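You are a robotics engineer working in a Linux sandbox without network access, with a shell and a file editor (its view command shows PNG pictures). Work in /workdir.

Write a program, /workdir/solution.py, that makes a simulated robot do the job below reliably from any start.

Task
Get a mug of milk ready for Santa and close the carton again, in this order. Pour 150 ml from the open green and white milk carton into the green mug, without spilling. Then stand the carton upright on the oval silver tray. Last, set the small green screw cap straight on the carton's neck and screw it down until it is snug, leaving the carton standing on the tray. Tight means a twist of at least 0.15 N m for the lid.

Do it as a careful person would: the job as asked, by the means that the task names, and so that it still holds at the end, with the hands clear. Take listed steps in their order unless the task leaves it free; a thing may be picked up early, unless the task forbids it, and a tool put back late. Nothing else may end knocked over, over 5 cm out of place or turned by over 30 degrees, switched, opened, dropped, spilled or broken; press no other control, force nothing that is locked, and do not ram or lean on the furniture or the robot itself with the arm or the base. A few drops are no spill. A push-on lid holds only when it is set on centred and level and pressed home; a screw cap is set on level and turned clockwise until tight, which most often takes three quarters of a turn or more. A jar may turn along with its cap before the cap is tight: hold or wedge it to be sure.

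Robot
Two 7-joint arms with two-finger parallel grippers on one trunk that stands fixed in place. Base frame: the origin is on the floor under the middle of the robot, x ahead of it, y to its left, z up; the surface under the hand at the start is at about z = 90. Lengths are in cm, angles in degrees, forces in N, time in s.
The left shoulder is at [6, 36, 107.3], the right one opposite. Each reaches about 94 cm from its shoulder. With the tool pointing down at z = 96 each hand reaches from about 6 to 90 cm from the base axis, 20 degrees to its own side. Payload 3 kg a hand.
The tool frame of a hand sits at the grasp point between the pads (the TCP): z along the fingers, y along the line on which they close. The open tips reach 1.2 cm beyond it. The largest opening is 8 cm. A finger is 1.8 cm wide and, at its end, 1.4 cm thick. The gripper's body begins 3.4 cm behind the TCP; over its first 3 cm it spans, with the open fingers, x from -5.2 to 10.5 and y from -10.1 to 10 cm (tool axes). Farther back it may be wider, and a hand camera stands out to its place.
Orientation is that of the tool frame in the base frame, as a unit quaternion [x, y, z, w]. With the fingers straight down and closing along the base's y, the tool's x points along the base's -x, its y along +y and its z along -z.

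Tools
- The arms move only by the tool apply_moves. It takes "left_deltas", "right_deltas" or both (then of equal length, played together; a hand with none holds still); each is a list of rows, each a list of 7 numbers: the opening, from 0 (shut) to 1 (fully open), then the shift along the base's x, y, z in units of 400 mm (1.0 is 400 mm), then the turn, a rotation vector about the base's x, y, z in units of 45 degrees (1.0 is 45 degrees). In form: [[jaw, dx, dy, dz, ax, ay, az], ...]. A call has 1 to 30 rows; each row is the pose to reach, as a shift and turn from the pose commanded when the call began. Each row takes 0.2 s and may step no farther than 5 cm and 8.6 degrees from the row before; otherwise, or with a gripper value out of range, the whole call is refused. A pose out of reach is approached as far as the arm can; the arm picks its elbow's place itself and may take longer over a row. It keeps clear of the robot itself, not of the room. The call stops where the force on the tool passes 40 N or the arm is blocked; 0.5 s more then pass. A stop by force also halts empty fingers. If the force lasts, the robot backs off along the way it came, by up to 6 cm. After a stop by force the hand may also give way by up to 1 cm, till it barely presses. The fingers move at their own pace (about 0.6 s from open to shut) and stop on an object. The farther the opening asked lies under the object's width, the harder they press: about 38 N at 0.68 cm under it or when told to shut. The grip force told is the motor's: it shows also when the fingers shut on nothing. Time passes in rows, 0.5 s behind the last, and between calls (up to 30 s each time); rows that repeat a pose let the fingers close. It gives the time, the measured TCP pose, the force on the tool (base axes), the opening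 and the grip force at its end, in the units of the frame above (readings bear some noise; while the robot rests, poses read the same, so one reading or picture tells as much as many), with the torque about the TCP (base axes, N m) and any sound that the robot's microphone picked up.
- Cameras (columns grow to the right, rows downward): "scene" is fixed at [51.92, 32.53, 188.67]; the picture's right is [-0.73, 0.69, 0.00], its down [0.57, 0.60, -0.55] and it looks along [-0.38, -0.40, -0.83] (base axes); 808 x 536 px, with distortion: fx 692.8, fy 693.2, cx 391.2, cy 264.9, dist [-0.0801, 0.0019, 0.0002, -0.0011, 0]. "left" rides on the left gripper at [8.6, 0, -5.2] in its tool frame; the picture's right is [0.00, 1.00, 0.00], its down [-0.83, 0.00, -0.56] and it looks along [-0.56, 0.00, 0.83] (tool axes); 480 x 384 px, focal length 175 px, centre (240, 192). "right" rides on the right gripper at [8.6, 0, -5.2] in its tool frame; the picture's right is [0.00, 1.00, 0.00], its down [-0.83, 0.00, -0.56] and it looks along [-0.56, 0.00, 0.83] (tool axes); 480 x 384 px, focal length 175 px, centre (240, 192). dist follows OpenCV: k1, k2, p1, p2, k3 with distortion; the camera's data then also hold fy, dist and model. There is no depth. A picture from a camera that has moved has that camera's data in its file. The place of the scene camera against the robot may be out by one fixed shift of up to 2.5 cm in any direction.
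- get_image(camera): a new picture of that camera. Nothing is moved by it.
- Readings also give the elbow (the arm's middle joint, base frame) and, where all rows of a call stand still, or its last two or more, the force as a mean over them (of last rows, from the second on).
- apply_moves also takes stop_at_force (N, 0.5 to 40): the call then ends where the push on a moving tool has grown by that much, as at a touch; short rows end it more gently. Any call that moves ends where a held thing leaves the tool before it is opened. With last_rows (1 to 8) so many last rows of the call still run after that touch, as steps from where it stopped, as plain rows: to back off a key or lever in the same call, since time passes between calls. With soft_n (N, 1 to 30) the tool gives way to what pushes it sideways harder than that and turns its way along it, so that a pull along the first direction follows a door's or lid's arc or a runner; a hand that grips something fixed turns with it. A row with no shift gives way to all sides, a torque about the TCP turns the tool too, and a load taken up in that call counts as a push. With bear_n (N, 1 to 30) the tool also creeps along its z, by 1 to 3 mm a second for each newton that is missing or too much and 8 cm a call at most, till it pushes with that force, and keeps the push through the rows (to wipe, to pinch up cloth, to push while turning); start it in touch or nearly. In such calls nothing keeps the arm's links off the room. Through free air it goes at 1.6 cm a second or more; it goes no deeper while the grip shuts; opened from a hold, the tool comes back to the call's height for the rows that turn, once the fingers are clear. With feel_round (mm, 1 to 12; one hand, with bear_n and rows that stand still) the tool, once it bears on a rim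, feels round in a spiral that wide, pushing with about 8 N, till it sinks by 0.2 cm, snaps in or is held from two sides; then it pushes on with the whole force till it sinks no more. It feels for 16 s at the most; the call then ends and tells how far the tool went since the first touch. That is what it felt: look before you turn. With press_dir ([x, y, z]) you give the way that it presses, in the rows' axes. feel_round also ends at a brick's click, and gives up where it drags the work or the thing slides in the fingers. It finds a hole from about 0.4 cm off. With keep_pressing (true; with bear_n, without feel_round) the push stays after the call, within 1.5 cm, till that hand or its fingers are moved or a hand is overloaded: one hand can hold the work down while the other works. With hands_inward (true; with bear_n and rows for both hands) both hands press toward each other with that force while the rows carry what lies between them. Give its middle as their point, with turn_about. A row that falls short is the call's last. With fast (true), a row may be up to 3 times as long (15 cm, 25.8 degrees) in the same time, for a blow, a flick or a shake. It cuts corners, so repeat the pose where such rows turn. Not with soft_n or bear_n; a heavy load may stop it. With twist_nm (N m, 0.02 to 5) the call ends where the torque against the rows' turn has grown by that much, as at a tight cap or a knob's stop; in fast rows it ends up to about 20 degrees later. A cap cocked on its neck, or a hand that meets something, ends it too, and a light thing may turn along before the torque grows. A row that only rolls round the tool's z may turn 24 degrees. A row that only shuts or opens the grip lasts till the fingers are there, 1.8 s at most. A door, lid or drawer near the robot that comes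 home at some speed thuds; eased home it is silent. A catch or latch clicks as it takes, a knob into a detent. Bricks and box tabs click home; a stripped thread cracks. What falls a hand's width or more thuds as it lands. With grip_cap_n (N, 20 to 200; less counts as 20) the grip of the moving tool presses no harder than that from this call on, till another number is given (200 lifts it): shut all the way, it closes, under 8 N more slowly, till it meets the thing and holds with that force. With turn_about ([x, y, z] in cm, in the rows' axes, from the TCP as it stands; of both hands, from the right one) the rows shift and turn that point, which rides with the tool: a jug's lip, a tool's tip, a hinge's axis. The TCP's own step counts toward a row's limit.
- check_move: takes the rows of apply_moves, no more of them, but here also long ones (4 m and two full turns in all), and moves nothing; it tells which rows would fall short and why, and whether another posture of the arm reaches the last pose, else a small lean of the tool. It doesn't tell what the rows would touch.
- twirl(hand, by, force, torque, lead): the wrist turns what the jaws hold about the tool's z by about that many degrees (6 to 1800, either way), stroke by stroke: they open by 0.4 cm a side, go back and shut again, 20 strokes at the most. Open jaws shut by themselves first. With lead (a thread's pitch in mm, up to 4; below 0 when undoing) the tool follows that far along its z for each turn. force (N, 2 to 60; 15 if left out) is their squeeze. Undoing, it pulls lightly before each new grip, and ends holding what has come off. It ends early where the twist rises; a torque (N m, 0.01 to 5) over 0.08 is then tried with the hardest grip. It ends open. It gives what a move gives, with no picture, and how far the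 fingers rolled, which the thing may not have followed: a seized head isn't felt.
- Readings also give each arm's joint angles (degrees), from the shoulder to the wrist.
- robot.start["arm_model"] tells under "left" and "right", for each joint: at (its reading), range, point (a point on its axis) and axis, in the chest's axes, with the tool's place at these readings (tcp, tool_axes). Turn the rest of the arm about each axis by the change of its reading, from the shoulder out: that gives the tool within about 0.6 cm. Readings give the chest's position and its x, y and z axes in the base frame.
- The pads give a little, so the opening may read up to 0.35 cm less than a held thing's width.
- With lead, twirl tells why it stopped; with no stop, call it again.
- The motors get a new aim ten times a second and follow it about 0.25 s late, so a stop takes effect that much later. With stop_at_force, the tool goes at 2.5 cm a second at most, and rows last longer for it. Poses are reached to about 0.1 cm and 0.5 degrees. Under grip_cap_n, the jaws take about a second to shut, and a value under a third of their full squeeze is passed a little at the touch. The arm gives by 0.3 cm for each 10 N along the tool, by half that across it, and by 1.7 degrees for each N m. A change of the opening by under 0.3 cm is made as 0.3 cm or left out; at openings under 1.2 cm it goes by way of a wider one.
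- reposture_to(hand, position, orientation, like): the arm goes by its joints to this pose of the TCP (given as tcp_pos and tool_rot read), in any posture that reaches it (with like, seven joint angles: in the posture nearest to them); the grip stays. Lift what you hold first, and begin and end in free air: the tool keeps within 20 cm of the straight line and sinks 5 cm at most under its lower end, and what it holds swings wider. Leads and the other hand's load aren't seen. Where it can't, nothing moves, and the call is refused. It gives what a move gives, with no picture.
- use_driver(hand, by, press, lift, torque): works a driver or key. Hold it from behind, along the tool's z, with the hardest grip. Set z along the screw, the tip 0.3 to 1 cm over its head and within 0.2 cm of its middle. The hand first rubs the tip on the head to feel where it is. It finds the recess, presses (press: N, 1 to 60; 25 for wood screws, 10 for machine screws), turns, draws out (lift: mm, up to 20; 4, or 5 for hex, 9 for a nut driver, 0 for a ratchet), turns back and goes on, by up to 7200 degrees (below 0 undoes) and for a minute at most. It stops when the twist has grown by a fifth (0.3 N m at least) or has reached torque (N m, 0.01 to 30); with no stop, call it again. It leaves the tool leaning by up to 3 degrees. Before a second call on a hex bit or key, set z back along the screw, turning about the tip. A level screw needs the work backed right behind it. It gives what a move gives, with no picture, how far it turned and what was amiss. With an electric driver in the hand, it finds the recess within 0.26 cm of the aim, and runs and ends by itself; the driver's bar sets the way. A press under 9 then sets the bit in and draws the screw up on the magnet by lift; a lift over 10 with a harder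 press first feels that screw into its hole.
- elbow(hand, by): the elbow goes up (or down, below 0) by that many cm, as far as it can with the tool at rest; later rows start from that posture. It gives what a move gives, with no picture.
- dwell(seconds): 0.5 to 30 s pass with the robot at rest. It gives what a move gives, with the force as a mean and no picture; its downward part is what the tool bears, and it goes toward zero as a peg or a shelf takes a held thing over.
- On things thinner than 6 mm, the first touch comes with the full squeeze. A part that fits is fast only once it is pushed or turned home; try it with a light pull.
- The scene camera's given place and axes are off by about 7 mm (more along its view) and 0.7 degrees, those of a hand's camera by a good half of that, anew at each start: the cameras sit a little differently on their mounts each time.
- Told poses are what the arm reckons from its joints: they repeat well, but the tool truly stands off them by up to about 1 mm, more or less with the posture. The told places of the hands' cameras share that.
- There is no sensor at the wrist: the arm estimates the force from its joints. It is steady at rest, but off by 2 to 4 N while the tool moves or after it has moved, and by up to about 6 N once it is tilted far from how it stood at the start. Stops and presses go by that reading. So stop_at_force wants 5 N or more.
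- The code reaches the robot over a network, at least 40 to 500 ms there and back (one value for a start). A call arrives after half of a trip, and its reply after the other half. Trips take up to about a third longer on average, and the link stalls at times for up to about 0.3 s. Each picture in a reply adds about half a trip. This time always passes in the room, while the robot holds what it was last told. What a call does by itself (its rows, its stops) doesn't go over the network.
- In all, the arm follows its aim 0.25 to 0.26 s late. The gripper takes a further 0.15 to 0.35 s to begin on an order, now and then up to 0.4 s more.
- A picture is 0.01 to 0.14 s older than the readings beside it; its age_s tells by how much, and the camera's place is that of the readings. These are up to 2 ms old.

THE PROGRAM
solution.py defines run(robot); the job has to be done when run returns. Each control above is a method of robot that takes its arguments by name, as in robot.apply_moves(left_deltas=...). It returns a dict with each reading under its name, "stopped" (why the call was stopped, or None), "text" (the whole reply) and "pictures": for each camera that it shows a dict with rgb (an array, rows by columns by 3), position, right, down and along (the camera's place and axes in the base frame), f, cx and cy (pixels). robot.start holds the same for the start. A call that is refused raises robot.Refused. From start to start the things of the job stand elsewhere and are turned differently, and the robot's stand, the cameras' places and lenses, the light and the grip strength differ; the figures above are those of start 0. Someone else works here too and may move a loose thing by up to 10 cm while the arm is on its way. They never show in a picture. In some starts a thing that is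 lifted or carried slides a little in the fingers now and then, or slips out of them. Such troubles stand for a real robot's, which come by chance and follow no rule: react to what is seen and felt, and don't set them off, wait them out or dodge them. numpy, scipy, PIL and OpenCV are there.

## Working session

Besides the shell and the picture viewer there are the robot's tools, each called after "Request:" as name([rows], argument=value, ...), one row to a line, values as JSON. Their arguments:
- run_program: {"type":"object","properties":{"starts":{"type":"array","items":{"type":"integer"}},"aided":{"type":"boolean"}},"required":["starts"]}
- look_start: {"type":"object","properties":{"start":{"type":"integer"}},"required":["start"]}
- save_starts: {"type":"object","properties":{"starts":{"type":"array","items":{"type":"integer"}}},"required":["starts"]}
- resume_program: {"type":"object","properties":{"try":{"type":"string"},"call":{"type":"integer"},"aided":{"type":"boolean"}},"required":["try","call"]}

Start 0 reads:
time: 0.0
left_tcp_pos: [33.56, -0.84, 136.93]
left_tool_rot: [0.0, 1.0, 0.0, 0.0]
left_contact_force: [0.0, 0.0, 0.0]
left_torque: [0.0, 0.0, 0.0]
left_gripper_width: 8.01
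left_gripper_force: 0.0
left_joint angles: [37.3, -11.2, 13.2, 86.1, 2.6, 104.8, 50.9]
left_elbow: [6.3, 33.39, 139.89]
right_tcp_pos: [49.64, -45.53, 126.73]
right_tool_rot: [0.0, 1.0, 0.0, 0.0]
right_contact_force: [0.0, 0.0, 0.0]
right_torque: [0.0, 0.0, 0.0]
right_gripper_width: 8.01
right_gripper_force: 0.0
right_joint angles: [-9.9, -19.3, -1.9, 110.3, -0.6, 89.0, -11.8]
right_elbow: [3.31, -35.8, 139.8]
chest position: [0.0, 0.0, 107.34]
chest axes: [[1.0, -0.0002, 0.0], [0.0002, 1.0, 0.0], [0.0, 0.0, 1.0]]
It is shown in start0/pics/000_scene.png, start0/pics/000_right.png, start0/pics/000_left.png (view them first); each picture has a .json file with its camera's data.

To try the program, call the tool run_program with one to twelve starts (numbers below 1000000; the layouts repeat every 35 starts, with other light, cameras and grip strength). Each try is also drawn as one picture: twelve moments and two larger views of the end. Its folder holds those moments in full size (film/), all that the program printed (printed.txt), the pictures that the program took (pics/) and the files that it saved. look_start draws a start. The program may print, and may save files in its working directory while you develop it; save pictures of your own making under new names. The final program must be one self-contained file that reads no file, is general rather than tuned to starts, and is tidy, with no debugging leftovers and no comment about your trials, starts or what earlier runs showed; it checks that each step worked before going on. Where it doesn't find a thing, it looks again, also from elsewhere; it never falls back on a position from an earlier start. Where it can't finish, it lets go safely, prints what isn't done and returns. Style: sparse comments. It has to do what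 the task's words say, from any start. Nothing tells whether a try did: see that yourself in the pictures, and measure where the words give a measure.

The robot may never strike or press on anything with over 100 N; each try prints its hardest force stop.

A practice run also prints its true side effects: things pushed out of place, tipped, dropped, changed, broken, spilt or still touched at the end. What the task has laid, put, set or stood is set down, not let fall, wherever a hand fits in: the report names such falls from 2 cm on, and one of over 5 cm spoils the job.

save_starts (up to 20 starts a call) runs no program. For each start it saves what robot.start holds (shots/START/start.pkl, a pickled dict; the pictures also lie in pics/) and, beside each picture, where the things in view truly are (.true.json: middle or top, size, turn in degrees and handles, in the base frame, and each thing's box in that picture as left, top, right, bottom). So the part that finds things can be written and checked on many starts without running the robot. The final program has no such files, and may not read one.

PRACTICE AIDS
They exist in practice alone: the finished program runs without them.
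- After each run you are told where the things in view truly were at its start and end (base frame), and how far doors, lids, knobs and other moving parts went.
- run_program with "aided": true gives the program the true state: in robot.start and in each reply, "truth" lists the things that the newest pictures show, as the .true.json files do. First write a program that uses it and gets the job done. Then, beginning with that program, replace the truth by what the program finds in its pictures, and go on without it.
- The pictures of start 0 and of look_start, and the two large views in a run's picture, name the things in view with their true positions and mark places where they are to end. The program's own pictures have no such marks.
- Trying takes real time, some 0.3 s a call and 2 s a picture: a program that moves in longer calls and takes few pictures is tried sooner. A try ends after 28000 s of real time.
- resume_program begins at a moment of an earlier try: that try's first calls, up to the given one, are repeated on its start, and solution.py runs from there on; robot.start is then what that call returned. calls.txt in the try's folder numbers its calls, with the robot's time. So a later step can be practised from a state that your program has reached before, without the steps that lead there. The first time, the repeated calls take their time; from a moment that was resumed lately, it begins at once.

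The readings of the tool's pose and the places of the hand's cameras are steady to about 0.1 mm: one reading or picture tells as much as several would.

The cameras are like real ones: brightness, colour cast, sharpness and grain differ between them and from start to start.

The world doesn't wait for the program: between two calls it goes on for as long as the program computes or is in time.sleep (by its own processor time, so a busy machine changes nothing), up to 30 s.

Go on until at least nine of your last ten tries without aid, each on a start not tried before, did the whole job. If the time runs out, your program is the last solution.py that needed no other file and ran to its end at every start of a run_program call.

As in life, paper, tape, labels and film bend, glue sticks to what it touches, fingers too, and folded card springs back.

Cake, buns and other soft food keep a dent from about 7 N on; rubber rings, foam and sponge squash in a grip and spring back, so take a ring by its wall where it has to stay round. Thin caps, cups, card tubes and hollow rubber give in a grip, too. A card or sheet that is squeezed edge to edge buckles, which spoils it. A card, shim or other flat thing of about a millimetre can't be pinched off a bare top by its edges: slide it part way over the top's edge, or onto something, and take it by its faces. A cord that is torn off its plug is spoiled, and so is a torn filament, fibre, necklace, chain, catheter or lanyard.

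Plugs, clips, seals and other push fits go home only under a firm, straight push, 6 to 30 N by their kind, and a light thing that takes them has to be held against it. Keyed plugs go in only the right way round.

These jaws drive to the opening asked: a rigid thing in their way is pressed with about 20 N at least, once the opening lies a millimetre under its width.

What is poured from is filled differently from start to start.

```bash
cd /workdir; ls -laR . | head -60; cat start0/pics/*.json; nproc; free -g; python3 -V; pip list 2>/dev/null
```

```text
.:
total 16
drwxr-xr-x  4 agent agent 4096 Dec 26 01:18 .
drwxr-xr-x 22 root  root  4096 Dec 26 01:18 ..
drwxr-xr-x  2 agent agent 4096 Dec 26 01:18 pics
drwxr-xr-x  3 agent agent 4096 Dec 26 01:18 start0

./pics:
total 8
drwxr-xr-x 2 agent agent 4096 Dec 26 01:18 .
drwxr-xr-x 4 agent agent 4096 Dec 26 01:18 ..

./start0:
total 12
drwxr-xr-x 3 agent agent 4096 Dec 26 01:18 .
drwxr-xr-x 4 agent agent 4096 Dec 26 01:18 ..
drwxr-xr-x 2 agent agent 4096 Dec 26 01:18 pics

./start0/pics:
total 1240
drwxr-xr-x 2 agent agent   4096 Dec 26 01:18 .
drwxr-xr-x 3 agent agent   4096 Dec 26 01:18 ..
-rw-r--r-- 1 agent agent    191 Jan  1  1970 000_left.json
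-rw-r--r-- 1 agent agent 290420 Jan  1  1970 000_left.png
-rw-r--r-- 1 agent agent    194 Jan  1  1970 000_right.json
-rw-r--r-- 1 agent agent 298149 Jan  1  1970 000_right.png
-rw-r--r-- 1 agent agent    273 Jan  1  1970 000_scene.json
-rw-r--r-- 1 agent agent 656151 Jan  1  1970 000_scene.png
{"position": [25.03, -0.82, 142.1], "right": [0.001, 1.0, 0.0017], "down": [0.8272, -0.0018, 0.5618], "along": [0.5618, 0.0008, -0.8272], "f": 174.7, "cx": 240.0, "cy": 192.0, "age_s": 0.015}{"position": [41.08, -45.61, 132.06], "right": [0.0007, 1.0, 0.0022], "down": [0.8275, -0.0017, 0.5615], "along": [0.5615, 0.0014, -0.8275], "f": 174.7, "cx": 240.0, "cy": 192.0, "age_s": 0.029}{"position": [51.92, 32.53, 188.67], "right": [-0.7256, 0.6882, 0.0], "down": [0.5737, 0.6049, -0.5522], "along": [-0.38, -0.4007, -0.8337], "f": 692.8, "cx": 391.2, "cy": 264.9, "fy": 693.2, "dist": [-0.0801, 0.0019, 0.0002, -0.0011, 0], "model": "radial", "age_s": 0.019}2
               total        used        free      shared  buff/cache   available
Mem:               3           0           3           0           0           3
Swap:              0           0           0
Python 3.13.15
```

View /workdir/start0/pics/000_scene.png

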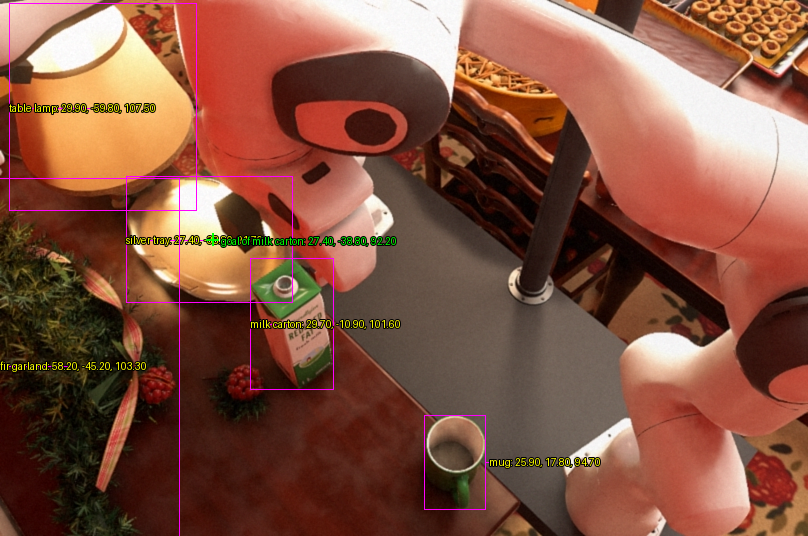

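View /workdir/start0/pics/000_right.png

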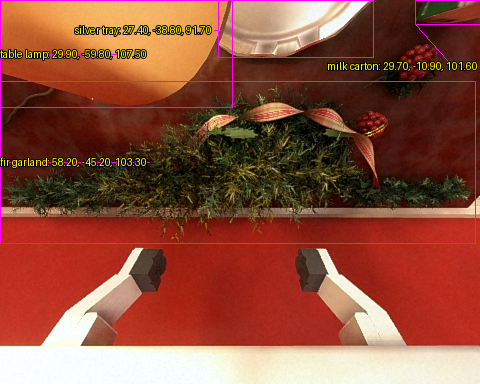

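View /workdir/start0/pics/000_left.png

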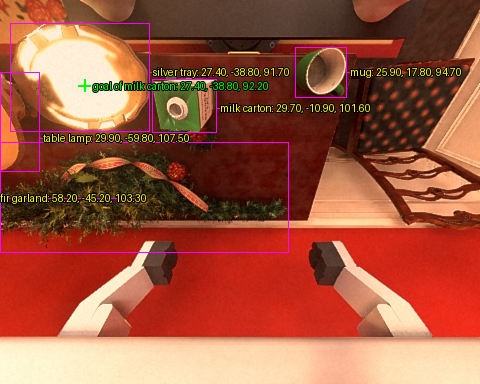

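Request:
save_starts(starts=[0,1,2,3,4,5,6,7,8,9,10,11,12,13,14,15,16,17,18,19])

```text
shots/0: start.pkl, pics/000_scene.true.json, pics/000_right.true.json, pics/000_left.true.json
shots/1: start.pkl, pics/000_scene.true.json, pics/000_right.true.json, pics/000_left.true.json
shots/2: start.pkl, pics/000_scene.true.json, pics/000_right.true.json, pics/000_left.true.json
shots/3: start.pkl, pics/000_scene.true.json, pics/000_right.true.json, pics/000_left.true.json
shots/4: start.pkl, pics/000_scene.true.json, pics/000_right.true.json, pics/000_left.true.json
shots/5: start.pkl, pics/000_scene.true.json, pics/000_right.true.json, pics/000_left.true.json
shots/6: start.pkl, pics/000_scene.true.json, pics/000_right.true.json, pics/000_left.true.json
shots/7: start.pkl, pics/000_scene.true.json, pics/000_right.true.json, pics/000_left.true.json
shots/8: start.pkl, pics/000_scene.true.json, pics/000_right.true.json, pics/000_left.true.json
shots/9: start.pkl, pics/000_scene.true.json, pics/000_right.true.json, pics/000_left.true.json
shots/10: start.pkl, pics/000_scene.true.json, pics/000_right.true.json, pics/000_left.true.json
shots/11: start.pkl, pics/000_scene.true.json, pics/000_right.true.json, pics/000_left.true.json
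shots/12: start.pkl, pics/000_scene.true.json, pics/000_right.true.json, pics/000_left.true.json
shots/13: start.pkl, pics/000_scene.true.json, pics/000_right.true.json, pics/000_left.true.json
shots/14: start.pkl, pics/000_scene.true.json, pics/000_right.true.json, pics/000_left.true.json
shots/15: start.pkl, pics/000_scene.true.json, pics/000_right.true.json, pics/000_left.true.json
shots/16: start.pkl, pics/000_scene.true.json, pics/000_right.true.json, pics/000_left.true.json
shots/17: start.pkl, pics/000_scene.true.json, pics/000_right.true.json, pics/000_left.true.json
shots/18: start.pkl, pics/000_scene.true.json, pics/000_right.true.json, pics/000_left.true.json
shots/19: start.pkl, pics/000_scene.true.json, pics/000_right.true.json, pics/000_left.true.json
```

Request:
look_start(start=1)

```text
time: 0.0
left_tcp_pos: [48.47, 1.75, 129.35]
left_tool_rot: [0.0, 1.0, 0.0, 0.0]
left_contact_force: [0.0, 0.0, 0.0]
left_torque: [0.0, 0.0, 0.0]
left_gripper_width: 8.01
left_gripper_force: 0.1
left_joint angles: [29.9, -0.3, 8.9, 86.0, 0.0, 94.3, 38.8]
left_elbow: [12.29, 30.89, 138.9]
right_tcp_pos: [49.62, -44.43, 132.42]
right_tool_rot: [0.0, 1.0, 0.0, 0.0]
right_contact_force: [0.0, 0.0, 0.0]
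right_torque: [0.0, 0.0, 0.0]
right_gripper_width: 8.01
right_gripper_force: 0.1
right_joint angles: [-7.0, -17.1, -3.1, 99.6, -0.9, 97.4, -10.1]
right_elbow: [4.5, -36.31, 139.91]
chest position: [0.01, 0.0, 107.3]
chest axes: [[1.0, -0.0002, 0.0], [0.0002, 1.0, 0.0], [0.0, 0.0, 1.0]]
pictures: runs/002_start1/pics/000_scene.png, runs/002_start1/pics/000_right.png, runs/002_start1/pics/000_left.png
```

Request:
save_starts(starts=[20,21,22,23,24,25,26,27,28,29,30,31,32,33,34])

```text
shots/20: start.pkl, pics/000_scene.true.json, pics/000_right.true.json, pics/000_left.true.json
shots/21: start.pkl, pics/000_scene.true.json, pics/000_right.true.json, pics/000_left.true.json
shots/22: start.pkl, pics/000_scene.true.json, pics/000_right.true.json, pics/000_left.true.json
shots/23: start.pkl, pics/000_scene.true.json, pics/000_right.true.json, pics/000_left.true.json
shots/24: start.pkl, pics/000_scene.true.json, pics/000_right.true.json, pics/000_left.true.json
shots/25: start.pkl, pics/000_scene.true.json, pics/000_right.true.json, pics/000_left.true.json
shots/26: start.pkl, pics/000_scene.true.json, pics/000_right.true.json, pics/000_left.true.json
shots/27: start.pkl, pics/000_scene.true.json, pics/000_right.true.json, pics/000_left.true.json
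shots/28: start.pkl, pics/000_scene.true.json, pics/000_right.true.json, pics/000_left.true.json
shots/29: start.pkl, pics/000_scene.true.json, pics/000_right.true.json, pics/000_left.true.json
shots/30: start.pkl, pics/000_scene.true.json, pics/000_right.true.json, pics/000_left.true.json
shots/31: start.pkl, pics/000_scene.true.json, pics/000_right.true.json, pics/000_left.true.json
shots/32: start.pkl, pics/000_scene.true.json, pics/000_right.true.json, pics/000_left.true.json
shots/33: start.pkl, pics/000_scene.true.json, pics/000_right.true.json, pics/000_left.true.json
shots/34: start.pkl, pics/000_scene.true.json, pics/000_right.true.json, pics/000_left.true.json
```

```bash
cd /workdir; ls -R shots/0 runs; for c in scene left right; do cat shots/0/pics/000_$c.true.json; echo; done; python3 -c "
import pickle
d=pickle.load(open('shots/0/start.pkl','rb'))
for k,v in d.items():
    if k=='pictures':
        for c,p in v.items(): print(c,{a:(b if a!='rgb' else b.shape) for a,b in p.items()})
    else: print(k,repr(v))
import numpy,scipy,cv2,PIL
print(numpy.__version__,scipy.__version__,cv2.__version__,PIL.__version__)
"; python3 -c "import matplotlib" ; python3 -c "import torch"; python3 -c "import sklearn"; which gcc g++
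```

```text
runs:
002_start1

runs/002_start1:
pics

runs/002_start1/pics:
000_left.json
000_left.png
000_right.json
000_right.png
000_scene.json
000_scene.png

shots/0:
pics
start.pkl

shots/0/pics:
000_left.json
000_left.png
000_left.true.json
000_right.json
000_right.png
000_right.true.json
000_scene.json
000_scene.png
000_scene.true.json
{"time_s": 0.0, "things": [{"name": "milk carton", "centre": [29.7, -10.9, 101.6], "size": [6.9, 6.9, 23.3], "yaw": 177.0, "tilt": 0, "foot_top_z": [90.0, 113.3], "box": [250, 258, 333, 389]}, {"name": "mug", "centre": [25.9, 17.8, 94.7], "size": [11.6, 7.8, 9.5], "yaw": 55.0, "tilt": 0, "foot_top_z": [90.0, 99.5], "handles": [[29.0, 22.1, 95.5]], "box": [424, 415, 485, 509]}, {"name": "silver tray", "centre": [27.4, -38.8, 91.7], "size": [32.5, 21.2, 3.5], "yaw": -80.0, "tilt": 0, "foot_top_z": [90.0, 93.5], "box": [126, 176, 292, 302]}, {"name": "fir garland", "centre": [58.2, -45.2, 103.3], "size": [124.7, 33.4, 26.6], "yaw": -90.0, "tilt": 0, "foot_top_z": [90.0, 116.6], "box": [-37, 178, 179, 554]}, {"name": "table lamp", "centre": [29.9, -59.8, 107.5], "size": [29.0, 29.0, 35.0], "yaw": -90.0, "tilt": 0, "foot_top_z": [90.0, 125.0], "box": [9, 3, 196, 210]}]}
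{"time_s": 0.0, "things": [{"name": "milk carton", "centre": [29.7, -10.9, 101.6], "size": [6.9, 6.9, 23.3], "yaw": 177.0, "tilt": 0, "foot_top_z": [90.0, 113.3], "box": [152, 79, 216, 132]}, {"name": "mug", "centre": [25.9, 17.8, 94.7], "size": [11.6, 7.8, 9.5], "yaw": 55.0, "tilt": 0, "foot_top_z": [90.0, 99.5], "handles": [[29.0, 22.1, 95.5]], "box": [295, 47, 346, 97]}, {"name": "silver tray", "centre": [27.4, -38.8, 91.7], "size": [32.5, 21.2, 3.5], "yaw": -80.0, "tilt": 0, "foot_top_z": [90.0, 93.5], "box": [10, 23, 149, 131]}, {"name": "fir garland", "centre": [58.2, -45.2, 103.3], "size": [124.7, 33.4, 26.6], "yaw": -90.0, "tilt": 0, "foot_top_z": [90.0, 116.6], "box": [0, 142, 288, 252]}, {"name": "table lamp", "centre": [29.9, -59.8, 107.5], "size": [29.0, 29.0, 35.0], "yaw": -90.0, "tilt": 0, "foot_top_z": [90.0, 125.0], "box": [0, 72, 39, 171]}]}
{"time_s": 0.0, "things": [{"name": "milk carton", "centre": [29.7, -10.9, 101.6], "size": [6.9, 6.9, 23.3], "yaw": 177.0, "tilt": 0, "foot_top_z": [90.0, 113.3], "box": [415, 0, 480, 24]}, {"name": "mug", "centre": [25.9, 17.8, 94.7], "size": [11.6, 7.8, 9.5], "yaw": 55.0, "tilt": 0, "foot_top_z": [90.0, 99.5], "handles": [[29.0, 22.1, 95.5]]}, {"name": "silver tray", "centre": [27.4, -38.8, 91.7], "size": [32.5, 21.2, 3.5], "yaw": -80.0, "tilt": 0, "foot_top_z": [90.0, 93.5], "box": [218, 0, 373, 57]}, {"name": "fir garland", "centre": [58.2, -45.2, 103.3], "size": [124.7, 33.4, 26.6], "yaw": -90.0, "tilt": 0, "foot_top_z": [90.0, 116.6], "box": [0, 81, 475, 243]}, {"name": "table lamp", "centre": [29.9, -59.8, 107.5], "size": [29.0, 29.0, 35.0], "yaw": -90.0, "tilt": 0, "foot_top_z": [90.0, 125.0], "box": [0, 0, 232, 107]}]}
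stopped None
text 'time: 0.0\nleft_tcp_pos: [33.56, -0.84, 136.93]\nleft_tool_rot: [0.0, 1.0, 0.0, 0.0]\nleft_contact_force: [0.0, 0.0, 0.0]\nleft_torque: [0.0, 0.0, 0.0]\nleft_gripper_width: 8.01\nleft_gripper_force: 0.0\nleft_joint angles: [37.3, -11.2, 13.2, 86.1, 2.6, 104.8, 50.9]\nleft_elbow: [6.3, 33.39, 139.89]\nright_tcp_pos: [49.64, -45.53, 126.73]\nright_tool_rot: [0.0, 1.0, 0.0, 0.0]\nright_contact_force: [0.0, 0.0, 0.0]\nright_torque: [0.0, 0.0, 0.0]\nright_gripper_width: 8.01\nright_gripper_force: 0.0\nright_joint angles: [-9.9, -19.3, -1.9, 110.3, -0.6, 89.0, -11.8]\nright_elbow: [3.31, -35.8, 139.8]\nchest position: [0.0, 0.0, 107.34]\nchest axes: [[1.0, -0.0002, 0.0], [0.0002, 1.0, 0.0], [0.0, 0.0, 1.0]]'
time 0.0
left_tcp_pos [33.56, -0.84, 136.93]
left_tool_rot [0.0, 1.0, 0.0, 0.0]
left_contact_force [0.0, 0.0, 0.0]
left_torque [0.0, 0.0, 0.0]
left_gripper_width 8.01
left_gripper_force 0.0
left_joint angles [37.3, -11.2, 13.2, 86.1, 2.6, 104.8, 50.9]
left_elbow [6.3, 33.39, 139.89]
right_tcp_pos [49.64, -45.53, 126.73]
right_tool_rot [0.0, 1.0, 0.0, 0.0]
right_contact_force [0.0, 0.0, 0.0]
right_torque [0.0, 0.0, 0.0]
right_gripper_width 8.01
right_gripper_force 0.0
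right_joint angles [-9.9, -19.3, -1.9, 110.3, -0.6, 89.0, -11.8]
right_elbow [3.31, -35.8, 139.8]
chest position [0.0, 0.0, 107.34]
chest axes [[1.0, -0.0002, 0.0], [0.0002, 1.0, 0.0], [0.0, 0.0, 1.0]]
scene {'position': array([ 51.92,  32.53, 188.67]), 'right': array([-0.7256,  0.6882,  0.    ]), 'down': array([ 0.5737,  0.6049, -0.5522]), 'along': array([-0.38  , -0.4007, -0.8337]), 'f': 692.8, 'cx': 391.2, 'cy': 264.9, 'fy': 693.2, 'dist': array([-0.0801,  0.0019,  0.0002, -0.0011,  0.    ]), 'model': 'radial', 'age_s': 0.019, 'rgb': (536, 808, 3)}
right {'position': array([ 41.08, -45.61, 132.06]), 'right': array([7.0e-04, 1.0e+00, 2.2e-03]), 'down': array([ 0.8275, -0.0017,  0.5615]), 'along': array([ 0.5615,  0.0014, -0.8275]), 'f': 174.7, 'cx': 240.0, 'cy': 192.0, 'age_s': 0.029, 'rgb': (384, 480, 3)}
left {'position': array([ 25.03,  -0.82, 142.1 ]), 'right': array([0.001 , 1.    , 0.0017]), 'down': array([ 0.8272, -0.0018,  0.5618]), 'along': array([ 5.618e-01,  8.000e-04, -8.272e-01]), 'f': 174.7, 'cx': 240.0, 'cy': 192.0, 'age_s': 0.015, 'rgb': (384, 480, 3)}
arm_model {'left': {'at': [37.31, -11.17, 13.18, 86.07, 2.64, 104.8, 50.92], 'range': [[-164.0, 164.0], [-99.0, 99.0], [-164.0, 164.0], [6.0, 174.0], [-164.0, 164.0], [-33.0, 179.0], [-209.0, 119.0]], 'point': [[6.0, 36.0, 0.0], [6.0, 36.0, 0.0], [1.13, 39.71, 31.0], [6.26, 33.44, 32.56], [28.04, 6.02, 50.34], [28.04, 6.02, 50.34], [33.59, -0.82, 39.64]], 'axis': [[0.0, 0.0, -1.0], [0.6062, 0.7953, 0.0], [0.1541, -0.1175, -0.9811], [0.7681, 0.6388, 0.0442], [-0.6095, 0.7505, -0.2555], [0.7763, 0.6303, -0.0003], [0.0002, 0.0003, 1.0]], 'slides': [False, False, False, False, False, False, False], 'tcp': [33.58, -0.82, 29.64], 'tool_axes': [[-1.0, 0.0001, 0.0002], [0.0001, 1.0, -0.0003], [-0.0002, -0.0003, -1.0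]]}, 'right': {'at': [-9.94, -19.33, -1.93, 110.31, -0.63, 89.03, -11.75], 'range': [[-164.0, 164.0], [-99.0, 99.0], [-164.0, 164.0], [6.0, 174.0], [-164.0, 164.0], [-33.0, 179.0], [-209.0, 119.0]], 'point': [[6.0, -36.0, 0.0], [6.0, -36.0, 0.0], [-4.3, -34.19, 29.82], [3.31, -35.81, 32.55], [41.02, -43.74, 40.13], [41.02, -43.74, 40.13], [49.63, -45.53, 29.43]], 'axis': [[0.0, 0.0, 1.0], [0.1726, 0.985, 0.0], [-0.3261, 0.0571, 0.9436], [0.2037, 0.979, 0.0111], [0.9789, -0.2035, -0.0172], [0.2036, 0.9791, 0.0001], [-0.0003, 0.0002, -1.0]], 'slides': [False, False, False, False, False, False, False], 'tcp': [49.63, -45.53, 19.43], 'tool_axes': [[-1.0, -0.0002, 0.0003], [-0.0002, 1.0, 0.0002], [-0.0003, 0.0002, -1.0]]}}
2.3.5 1.16.1 4.12.0 12.3.0Traceback (most recent call last):
  File "<string>", line 1, in <module>
    import matplotlib
ModuleNotFoundError: No module named 'matplotlib'
Traceback (most recent call last):
  File "<string>", line 1, in <module>
    import torch
ModuleNotFoundError: No module named 'torch'
Traceback (most recent call last):
  File "<string>", line 1, in <module>
    import sklearn
ModuleNotFoundError: No module named 'sklearn'
which: no gcc in (/usr/local/sbin:/usr/local/bin:/usr/sbin:/usr/bin:/sbin:/bin)
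which: no g++ in (/usr/local/sbin:/usr/local/bin:/usr/sbin:/usr/bin:/sbin:/bin)
```

```bash
cd /workdir; cat > summ.py <<'E'
import json,pickle
for s in range(35):
    th={}
    for c in ['scene','left','right']:
        for t in json.load(open(f'shots/{s}/pics/000_{c}.true.json'))['things']:
            th.setdefault(t['name'],t)
    d=pickle.load(open(f'shots/{s}/start.pkl','rb'))
    print(s,'L',d['left_tcp_pos'],'R',d['right_tcp_pos'],'chest',d['chest position'],'cam',d['scene']['position'])
    for n,t in th.items(): print('    ',n,t['centre'],t['size'],t['yaw'],t['foot_top_z'],t.get('handles',''))
E
python3 summ.py
```

```text
Traceback (most recent call last):
  File "/workdir/summ.py", line 8, in <module>
    print(s,'L',d['left_tcp_pos'],'R',d['right_tcp_pos'],'chest',d['chest position'],'cam',d['scene']['position'])
                                                                                           ~^^^^^^^^^
KeyError: 'scene'
```

```bash
cd /workdir; mkdir -p v; cat > mont.py <<'E'
import sys,cv2,numpy as np
def mont(files,out,cols,scale=1.0,labels=None):
    ims=[cv2.imread(f) if isinstance(f,str) else f for f in files]
    ims=[cv2.resize(i,None,fx=scale,fy=scale,interpolation=cv2.INTER_AREA if scale<1 else cv2.INTER_CUBIC) for i in ims]
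    h=max(i.shape[0] for i in ims);w=max(i.shape[1] for i in ims)
    rows=(len(ims)+cols-1)//cols
    M=np.zeros((rows*h,cols*w,3),np.uint8)
    for k,i in enumerate(ims):
        i=i.copy()
        if labels: cv2.putText(i,str(labels[k]),(4,16),cv2.FONT_HERSHEY_SIMPLEX,0.55,(0,255,255),2)
        M[k//cols*h:k//cols*h+i.shape[0],k%cols*w:k%cols*w+i.shape[1]]=i
    cv2.imwrite(out,M)
if __name__=='__main__':
    import os
    mont(sys.argv[4:],sys.argv[1],int(sys.argv[2]),float(sys.argv[3]),[os.path.basename(f)[:-4] for f in sys.argv[4:]])
E
python3 -c "
from mont import mont
mont([f'shots/{s}/pics/000_scene.png' for s in range(12)],'v/a.png',3,0.75,list(range(12)))
mont([f'shots/{s}/pics/000_left.png' for s in range(12)],'v/b.png',4,1,list(range(12)))
"
```

```text
(no output)
```

```bash
cd /workdir; sed -i "s/d\['scene'\]/d['pictures']['scene']/" summ.py; python3 summ.py
```

```text
0 L [33.56, -0.84, 136.93] R [49.64, -45.53, 126.73] chest [0.0, 0.0, 107.34] cam [ 51.92  32.53 188.67]
     milk carton [29.7, -10.9, 101.6] [6.9, 6.9, 23.3] 177.0 [90.0, 113.3] 
     mug [25.9, 17.8, 94.7] [11.6, 7.8, 9.5] 55.0 [90.0, 99.5] [[29.0, 22.1, 95.5]]
     silver tray [27.4, -38.8, 91.7] [32.5, 21.2, 3.5] -80.0 [90.0, 93.5] 
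     fir garland [58.2, -45.2, 103.3] [124.7, 33.4, 26.6] -90.0 [90.0, 116.6] 
     table lamp [29.9, -59.8, 107.5] [29.0, 29.0, 35.0] -90.0 [90.0, 125.0] 
1 L [48.47, 1.75, 129.35] R [49.62, -44.43, 132.42] chest [0.01, 0.0, 107.3] cam [ 28.42  63.45 144.87]
     milk carton [34.2, -10.2, 101.6] [6.9, 6.9, 23.3] -178.0 [90.0, 113.3] 
     mug [32.9, 6.2, 94.7] [11.6, 7.8, 9.5] -98.0 [90.0, 99.5] [[32.2, 0.9, 95.5]]
     silver tray [32.4, -43.8, 91.7] [32.5, 21.2, 3.5] -80.0 [90.0, 93.5] 
     table lamp [34.9, -64.8, 107.5] [29.0, 29.0, 35.0] -90.0 [90.0, 125.0] 
     fir garland [63.2, -50.2, 103.3] [124.7, 33.4, 26.6] -90.0 [90.0, 116.6] 
     berry sprig [45.9, -18.5, 92.7] [12.4, 9.3, 5.5] -80.0 [89.6, 95.8] 
2 L [41.01, 1.77, 135.81] R [52.28, -39.14, 133.74] chest [-0.01, 0.01, 107.3] cam [ 30.15  47.69 176.69]
     milk carton [29.0, -1.3, 101.6] [6.9, 6.9, 23.3] -6.0 [90.0, 113.3] 
     mug [29.0, 16.4, 94.7] [11.6, 7.8, 9.5] 119.0 [90.0, 99.5] [[26.5, 21.1, 95.5]]
     silver tray [27.4, -38.8, 91.7] [32.5, 21.2, 3.5] -80.0 [90.0, 93.5] 
     fir garland [58.2, -45.2, 103.3] [124.7, 33.4, 26.6] -90.0 [90.0, 116.6] 
     table lamp [29.9, -59.8, 107.5] [29.0, 29.0, 35.0] -90.0 [90.0, 125.0] 
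3 L [41.08, 1.01, 133.19] R [43.34, -53.56, 135.13] chest [0.0, 0.01, 107.31] cam [ 22.23  -8.98 204.37]
     milk carton [27.2, -7.6, 101.6] [6.9, 6.9, 23.3] 101.0 [90.0, 113.3] 
     mug [27.2, 13.1, 94.7] [11.6, 7.8, 9.5] 39.0 [90.0, 99.5] [[31.3, 16.5, 95.5]]
     silver tray [27.4, -38.8, 91.7] [32.5, 21.2, 3.5] -80.0 [90.0, 93.5] 
     table lamp [29.9, -59.8, 107.5] [29.0, 29.0, 35.0] -90.0 [90.0, 125.0] 
     fir garland [58.2, -45.2, 103.3] [124.7, 33.4, 26.6] -90.0 [90.0, 116.6] 
     berry sprig [40.9, -13.5, 92.7] [12.4, 9.3, 5.5] -80.0 [89.6, 95.8] 
4 L [41.0, 2.3, 137.28] R [45.7, -40.89, 131.66] chest [0.0, -0.0, 107.29] cam [ 21.34 -76.56 182.03]
     milk carton [27.9, -7.6, 101.6] [6.9, 6.9, 23.3] -14.0 [90.0, 113.3] 
     mug [24.9, 11.6, 94.7] [11.6, 7.8, 9.5] 84.0 [90.0, 99.5] [[25.4, 16.9, 95.5]]
     silver tray [27.4, -38.8, 91.7] [32.5, 21.2, 3.5] -80.0 [90.0, 93.5] 
     table lamp [29.9, -59.8, 107.5] [29.0, 29.0, 35.0] -90.0 [90.0, 125.0] 
     fir garland [58.2, -45.2, 103.3] [124.7, 33.4, 26.6] -90.0 [90.0, 116.6] 
5 L [48.52, 0.78, 130.59] R [50.16, -48.69, 135.01] chest [-0.01, 0.01, 107.31] cam [ 30.02  -1.91 203.03]
     milk carton [28.8, -7.2, 101.6] [6.9, 6.9, 23.3] 51.0 [90.0, 113.3] 
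     mug [31.7, 12.7, 94.7] [11.6, 7.8, 9.5] -103.0 [90.0, 99.5] [[30.5, 7.4, 95.5]]
     silver tray [27.4, -38.8, 91.7] [32.5, 21.2, 3.5] -80.0 [90.0, 93.5] 
     table lamp [29.9, -59.8, 107.5] [29.0, 29.0, 35.0] -90.0 [90.0, 125.0] 
     fir garland [58.2, -45.2, 103.3] [124.7, 33.4, 26.6] -90.0 [90.0, 116.6] 
     berry sprig [40.9, -13.5, 92.7] [12.4, 9.3, 5.5] -80.0 [89.6, 95.8] 
6 L [51.61, 24.03, 130.17] R [45.13, -17.85, 137.3] chest [-0.0, -0.01, 107.3] cam [ 37.33   5.31 203.22]
     milk carton [35.6, 10.3, 101.6] [6.9, 6.9, 23.3] 108.0 [90.0, 113.3] 
     mug [34.1, 23.7, 94.7] [11.6, 7.8, 9.5] 108.0 [90.0, 99.5] [[32.5, 28.8, 95.5]]
     silver tray [27.4, -33.8, 91.7] [32.5, 21.2, 3.5] -80.0 [90.0, 93.5] 
7 L [48.21, -5.6, 127.61] R [43.11, -46.27, 130.72] chest [-0.0, 0.0, 107.3] cam [ -7.32  -3.47 148.34]
     milk carton [34.8, -9.2, 101.6] [6.9, 6.9, 23.3] -175.0 [90.0, 113.3] 
     mug [36.9, 1.9, 94.7] [11.6, 7.8, 9.5] 178.0 [90.0, 99.5] [[31.6, 2.0, 95.5]]
     silver tray [32.4, -43.8, 91.7] [32.5, 21.2, 3.5] -80.0 [90.0, 93.5] 
     table lamp [34.9, -64.8, 107.5] [29.0, 29.0, 35.0] -90.0 [90.0, 125.0] 
     berry sprig [45.9, -18.5, 92.7] [12.4, 9.3, 5.5] -80.0 [89.6, 95.8] 
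     fir garland [63.2, -50.2, 103.3] [124.7, 33.4, 26.6] -90.0 [90.0, 116.6] 
     lid [31.0, -23.0, 90.5] [2.7, 2.7, 1.1] -90.0 [90.0, 91.1] 
8 L [47.82, 8.15, 134.89] R [48.14, -36.97, 136.39] chest [0.01, 0.0, 107.31] cam [ -8.96  -3.67 146.87]
     milk carton [30.0, -3.0, 101.6] [6.9, 6.9, 23.3] -90.0 [90.0, 113.3] 
     mug [30.0, 11.8, 94.7] [11.6, 7.8, 9.5] 55.0 [90.0, 99.5] [[33.1, 16.1, 95.5]]
     silver tray [27.4, -33.8, 91.7] [32.5, 21.2, 3.5] -80.0 [90.0, 93.5] 
     table lamp [29.9, -54.8, 107.5] [29.0, 29.0, 35.0] -90.0 [90.0, 125.0] 
     fir garland [58.2, -40.2, 103.3] [124.7, 33.4, 26.6] -90.0 [90.0, 116.6] 
9 L [48.51, 1.12, 128.43] R [49.99, -45.0, 132.03] chest [-0.01, 0.0, 107.31] cam [ 29.19  -8.98 199.85]
     milk carton [26.9, -4.1, 101.6] [6.9, 6.9, 23.3] 5.0 [90.0, 113.3] 
     mug [27.2, 11.0, 94.7] [11.6, 7.8, 9.5] 121.0 [90.0, 99.5] [[24.4, 15.6, 95.5]]
     silver tray [27.4, -33.8, 91.7] [32.5, 21.2, 3.5] -80.0 [90.0, 93.5] 
     table lamp [29.9, -54.8, 107.5] [29.0, 29.0, 35.0] -90.0 [90.0, 125.0] 
     fir garland [58.2, -40.2, 103.3] [124.7, 33.4, 26.6] -90.0 [90.0, 116.6] 
     berry sprig [40.9, -8.5, 92.7] [12.4, 9.3, 5.5] -80.0 [89.6, 95.8] 
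10 L [47.52, 10.0, 133.11] R [42.01, -33.95, 127.58] chest [-0.0, 0.02, 107.28] cam [ 18.57  76.89 140.48]
     milk carton [25.3, -4.9, 101.6] [6.9, 6.9, 23.3] -133.0 [90.0, 113.3] 
     mug [31.2, 24.0, 94.7] [11.6, 7.8, 9.5] 46.0 [90.0, 99.5] [[34.9, 27.9, 95.5]]
     silver tray [27.4, -33.8, 91.7] [32.5, 21.2, 3.5] -80.0 [90.0, 93.5] 
     table lamp [29.9, -54.8, 107.5] [29.0, 29.0, 35.0] -90.0 [90.0, 125.0] 
     fir garland [58.2, -40.2, 103.3] [124.7, 33.4, 26.6] -90.0 [90.0, 116.6] 
     berry sprig [40.9, -8.5, 92.7] [12.4, 9.3, 5.5] -80.0 [89.6, 95.8] 
11 L [47.92, 7.83, 134.14] R [42.72, -47.31, 127.65] chest [-0.02, 0.01, 107.29] cam [-114.25  -98.12  149.86]
     milk carton [27.3, -6.7, 101.6] [6.9, 6.9, 23.3] -104.0 [90.0, 113.3] 
     mug [32.7, 18.7, 94.7] [11.6, 7.8, 9.5] 151.0 [90.0, 99.5] [[28.1, 21.3, 95.5]]
     silver tray [27.4, -38.8, 91.7] [32.5, 21.2, 3.5] -80.0 [90.0, 93.5] 
     table lamp [29.9, -59.8, 107.5] [29.0, 29.0, 35.0] -90.0 [90.0, 125.0] 
     fir garland [58.2, -45.2, 103.3] [124.7, 33.4, 26.6] -90.0 [90.0, 116.6] Traceback (most recent call last):
  File "/workdir/summ.py", line 9, in <module>
    for n,t in th.items(): print('    ',n,t['centre'],t['size'],t['yaw'],t['foot_top_z'],t.get('handles',''))
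                                                      ~^^^^^^^^
KeyError: 'size'
```

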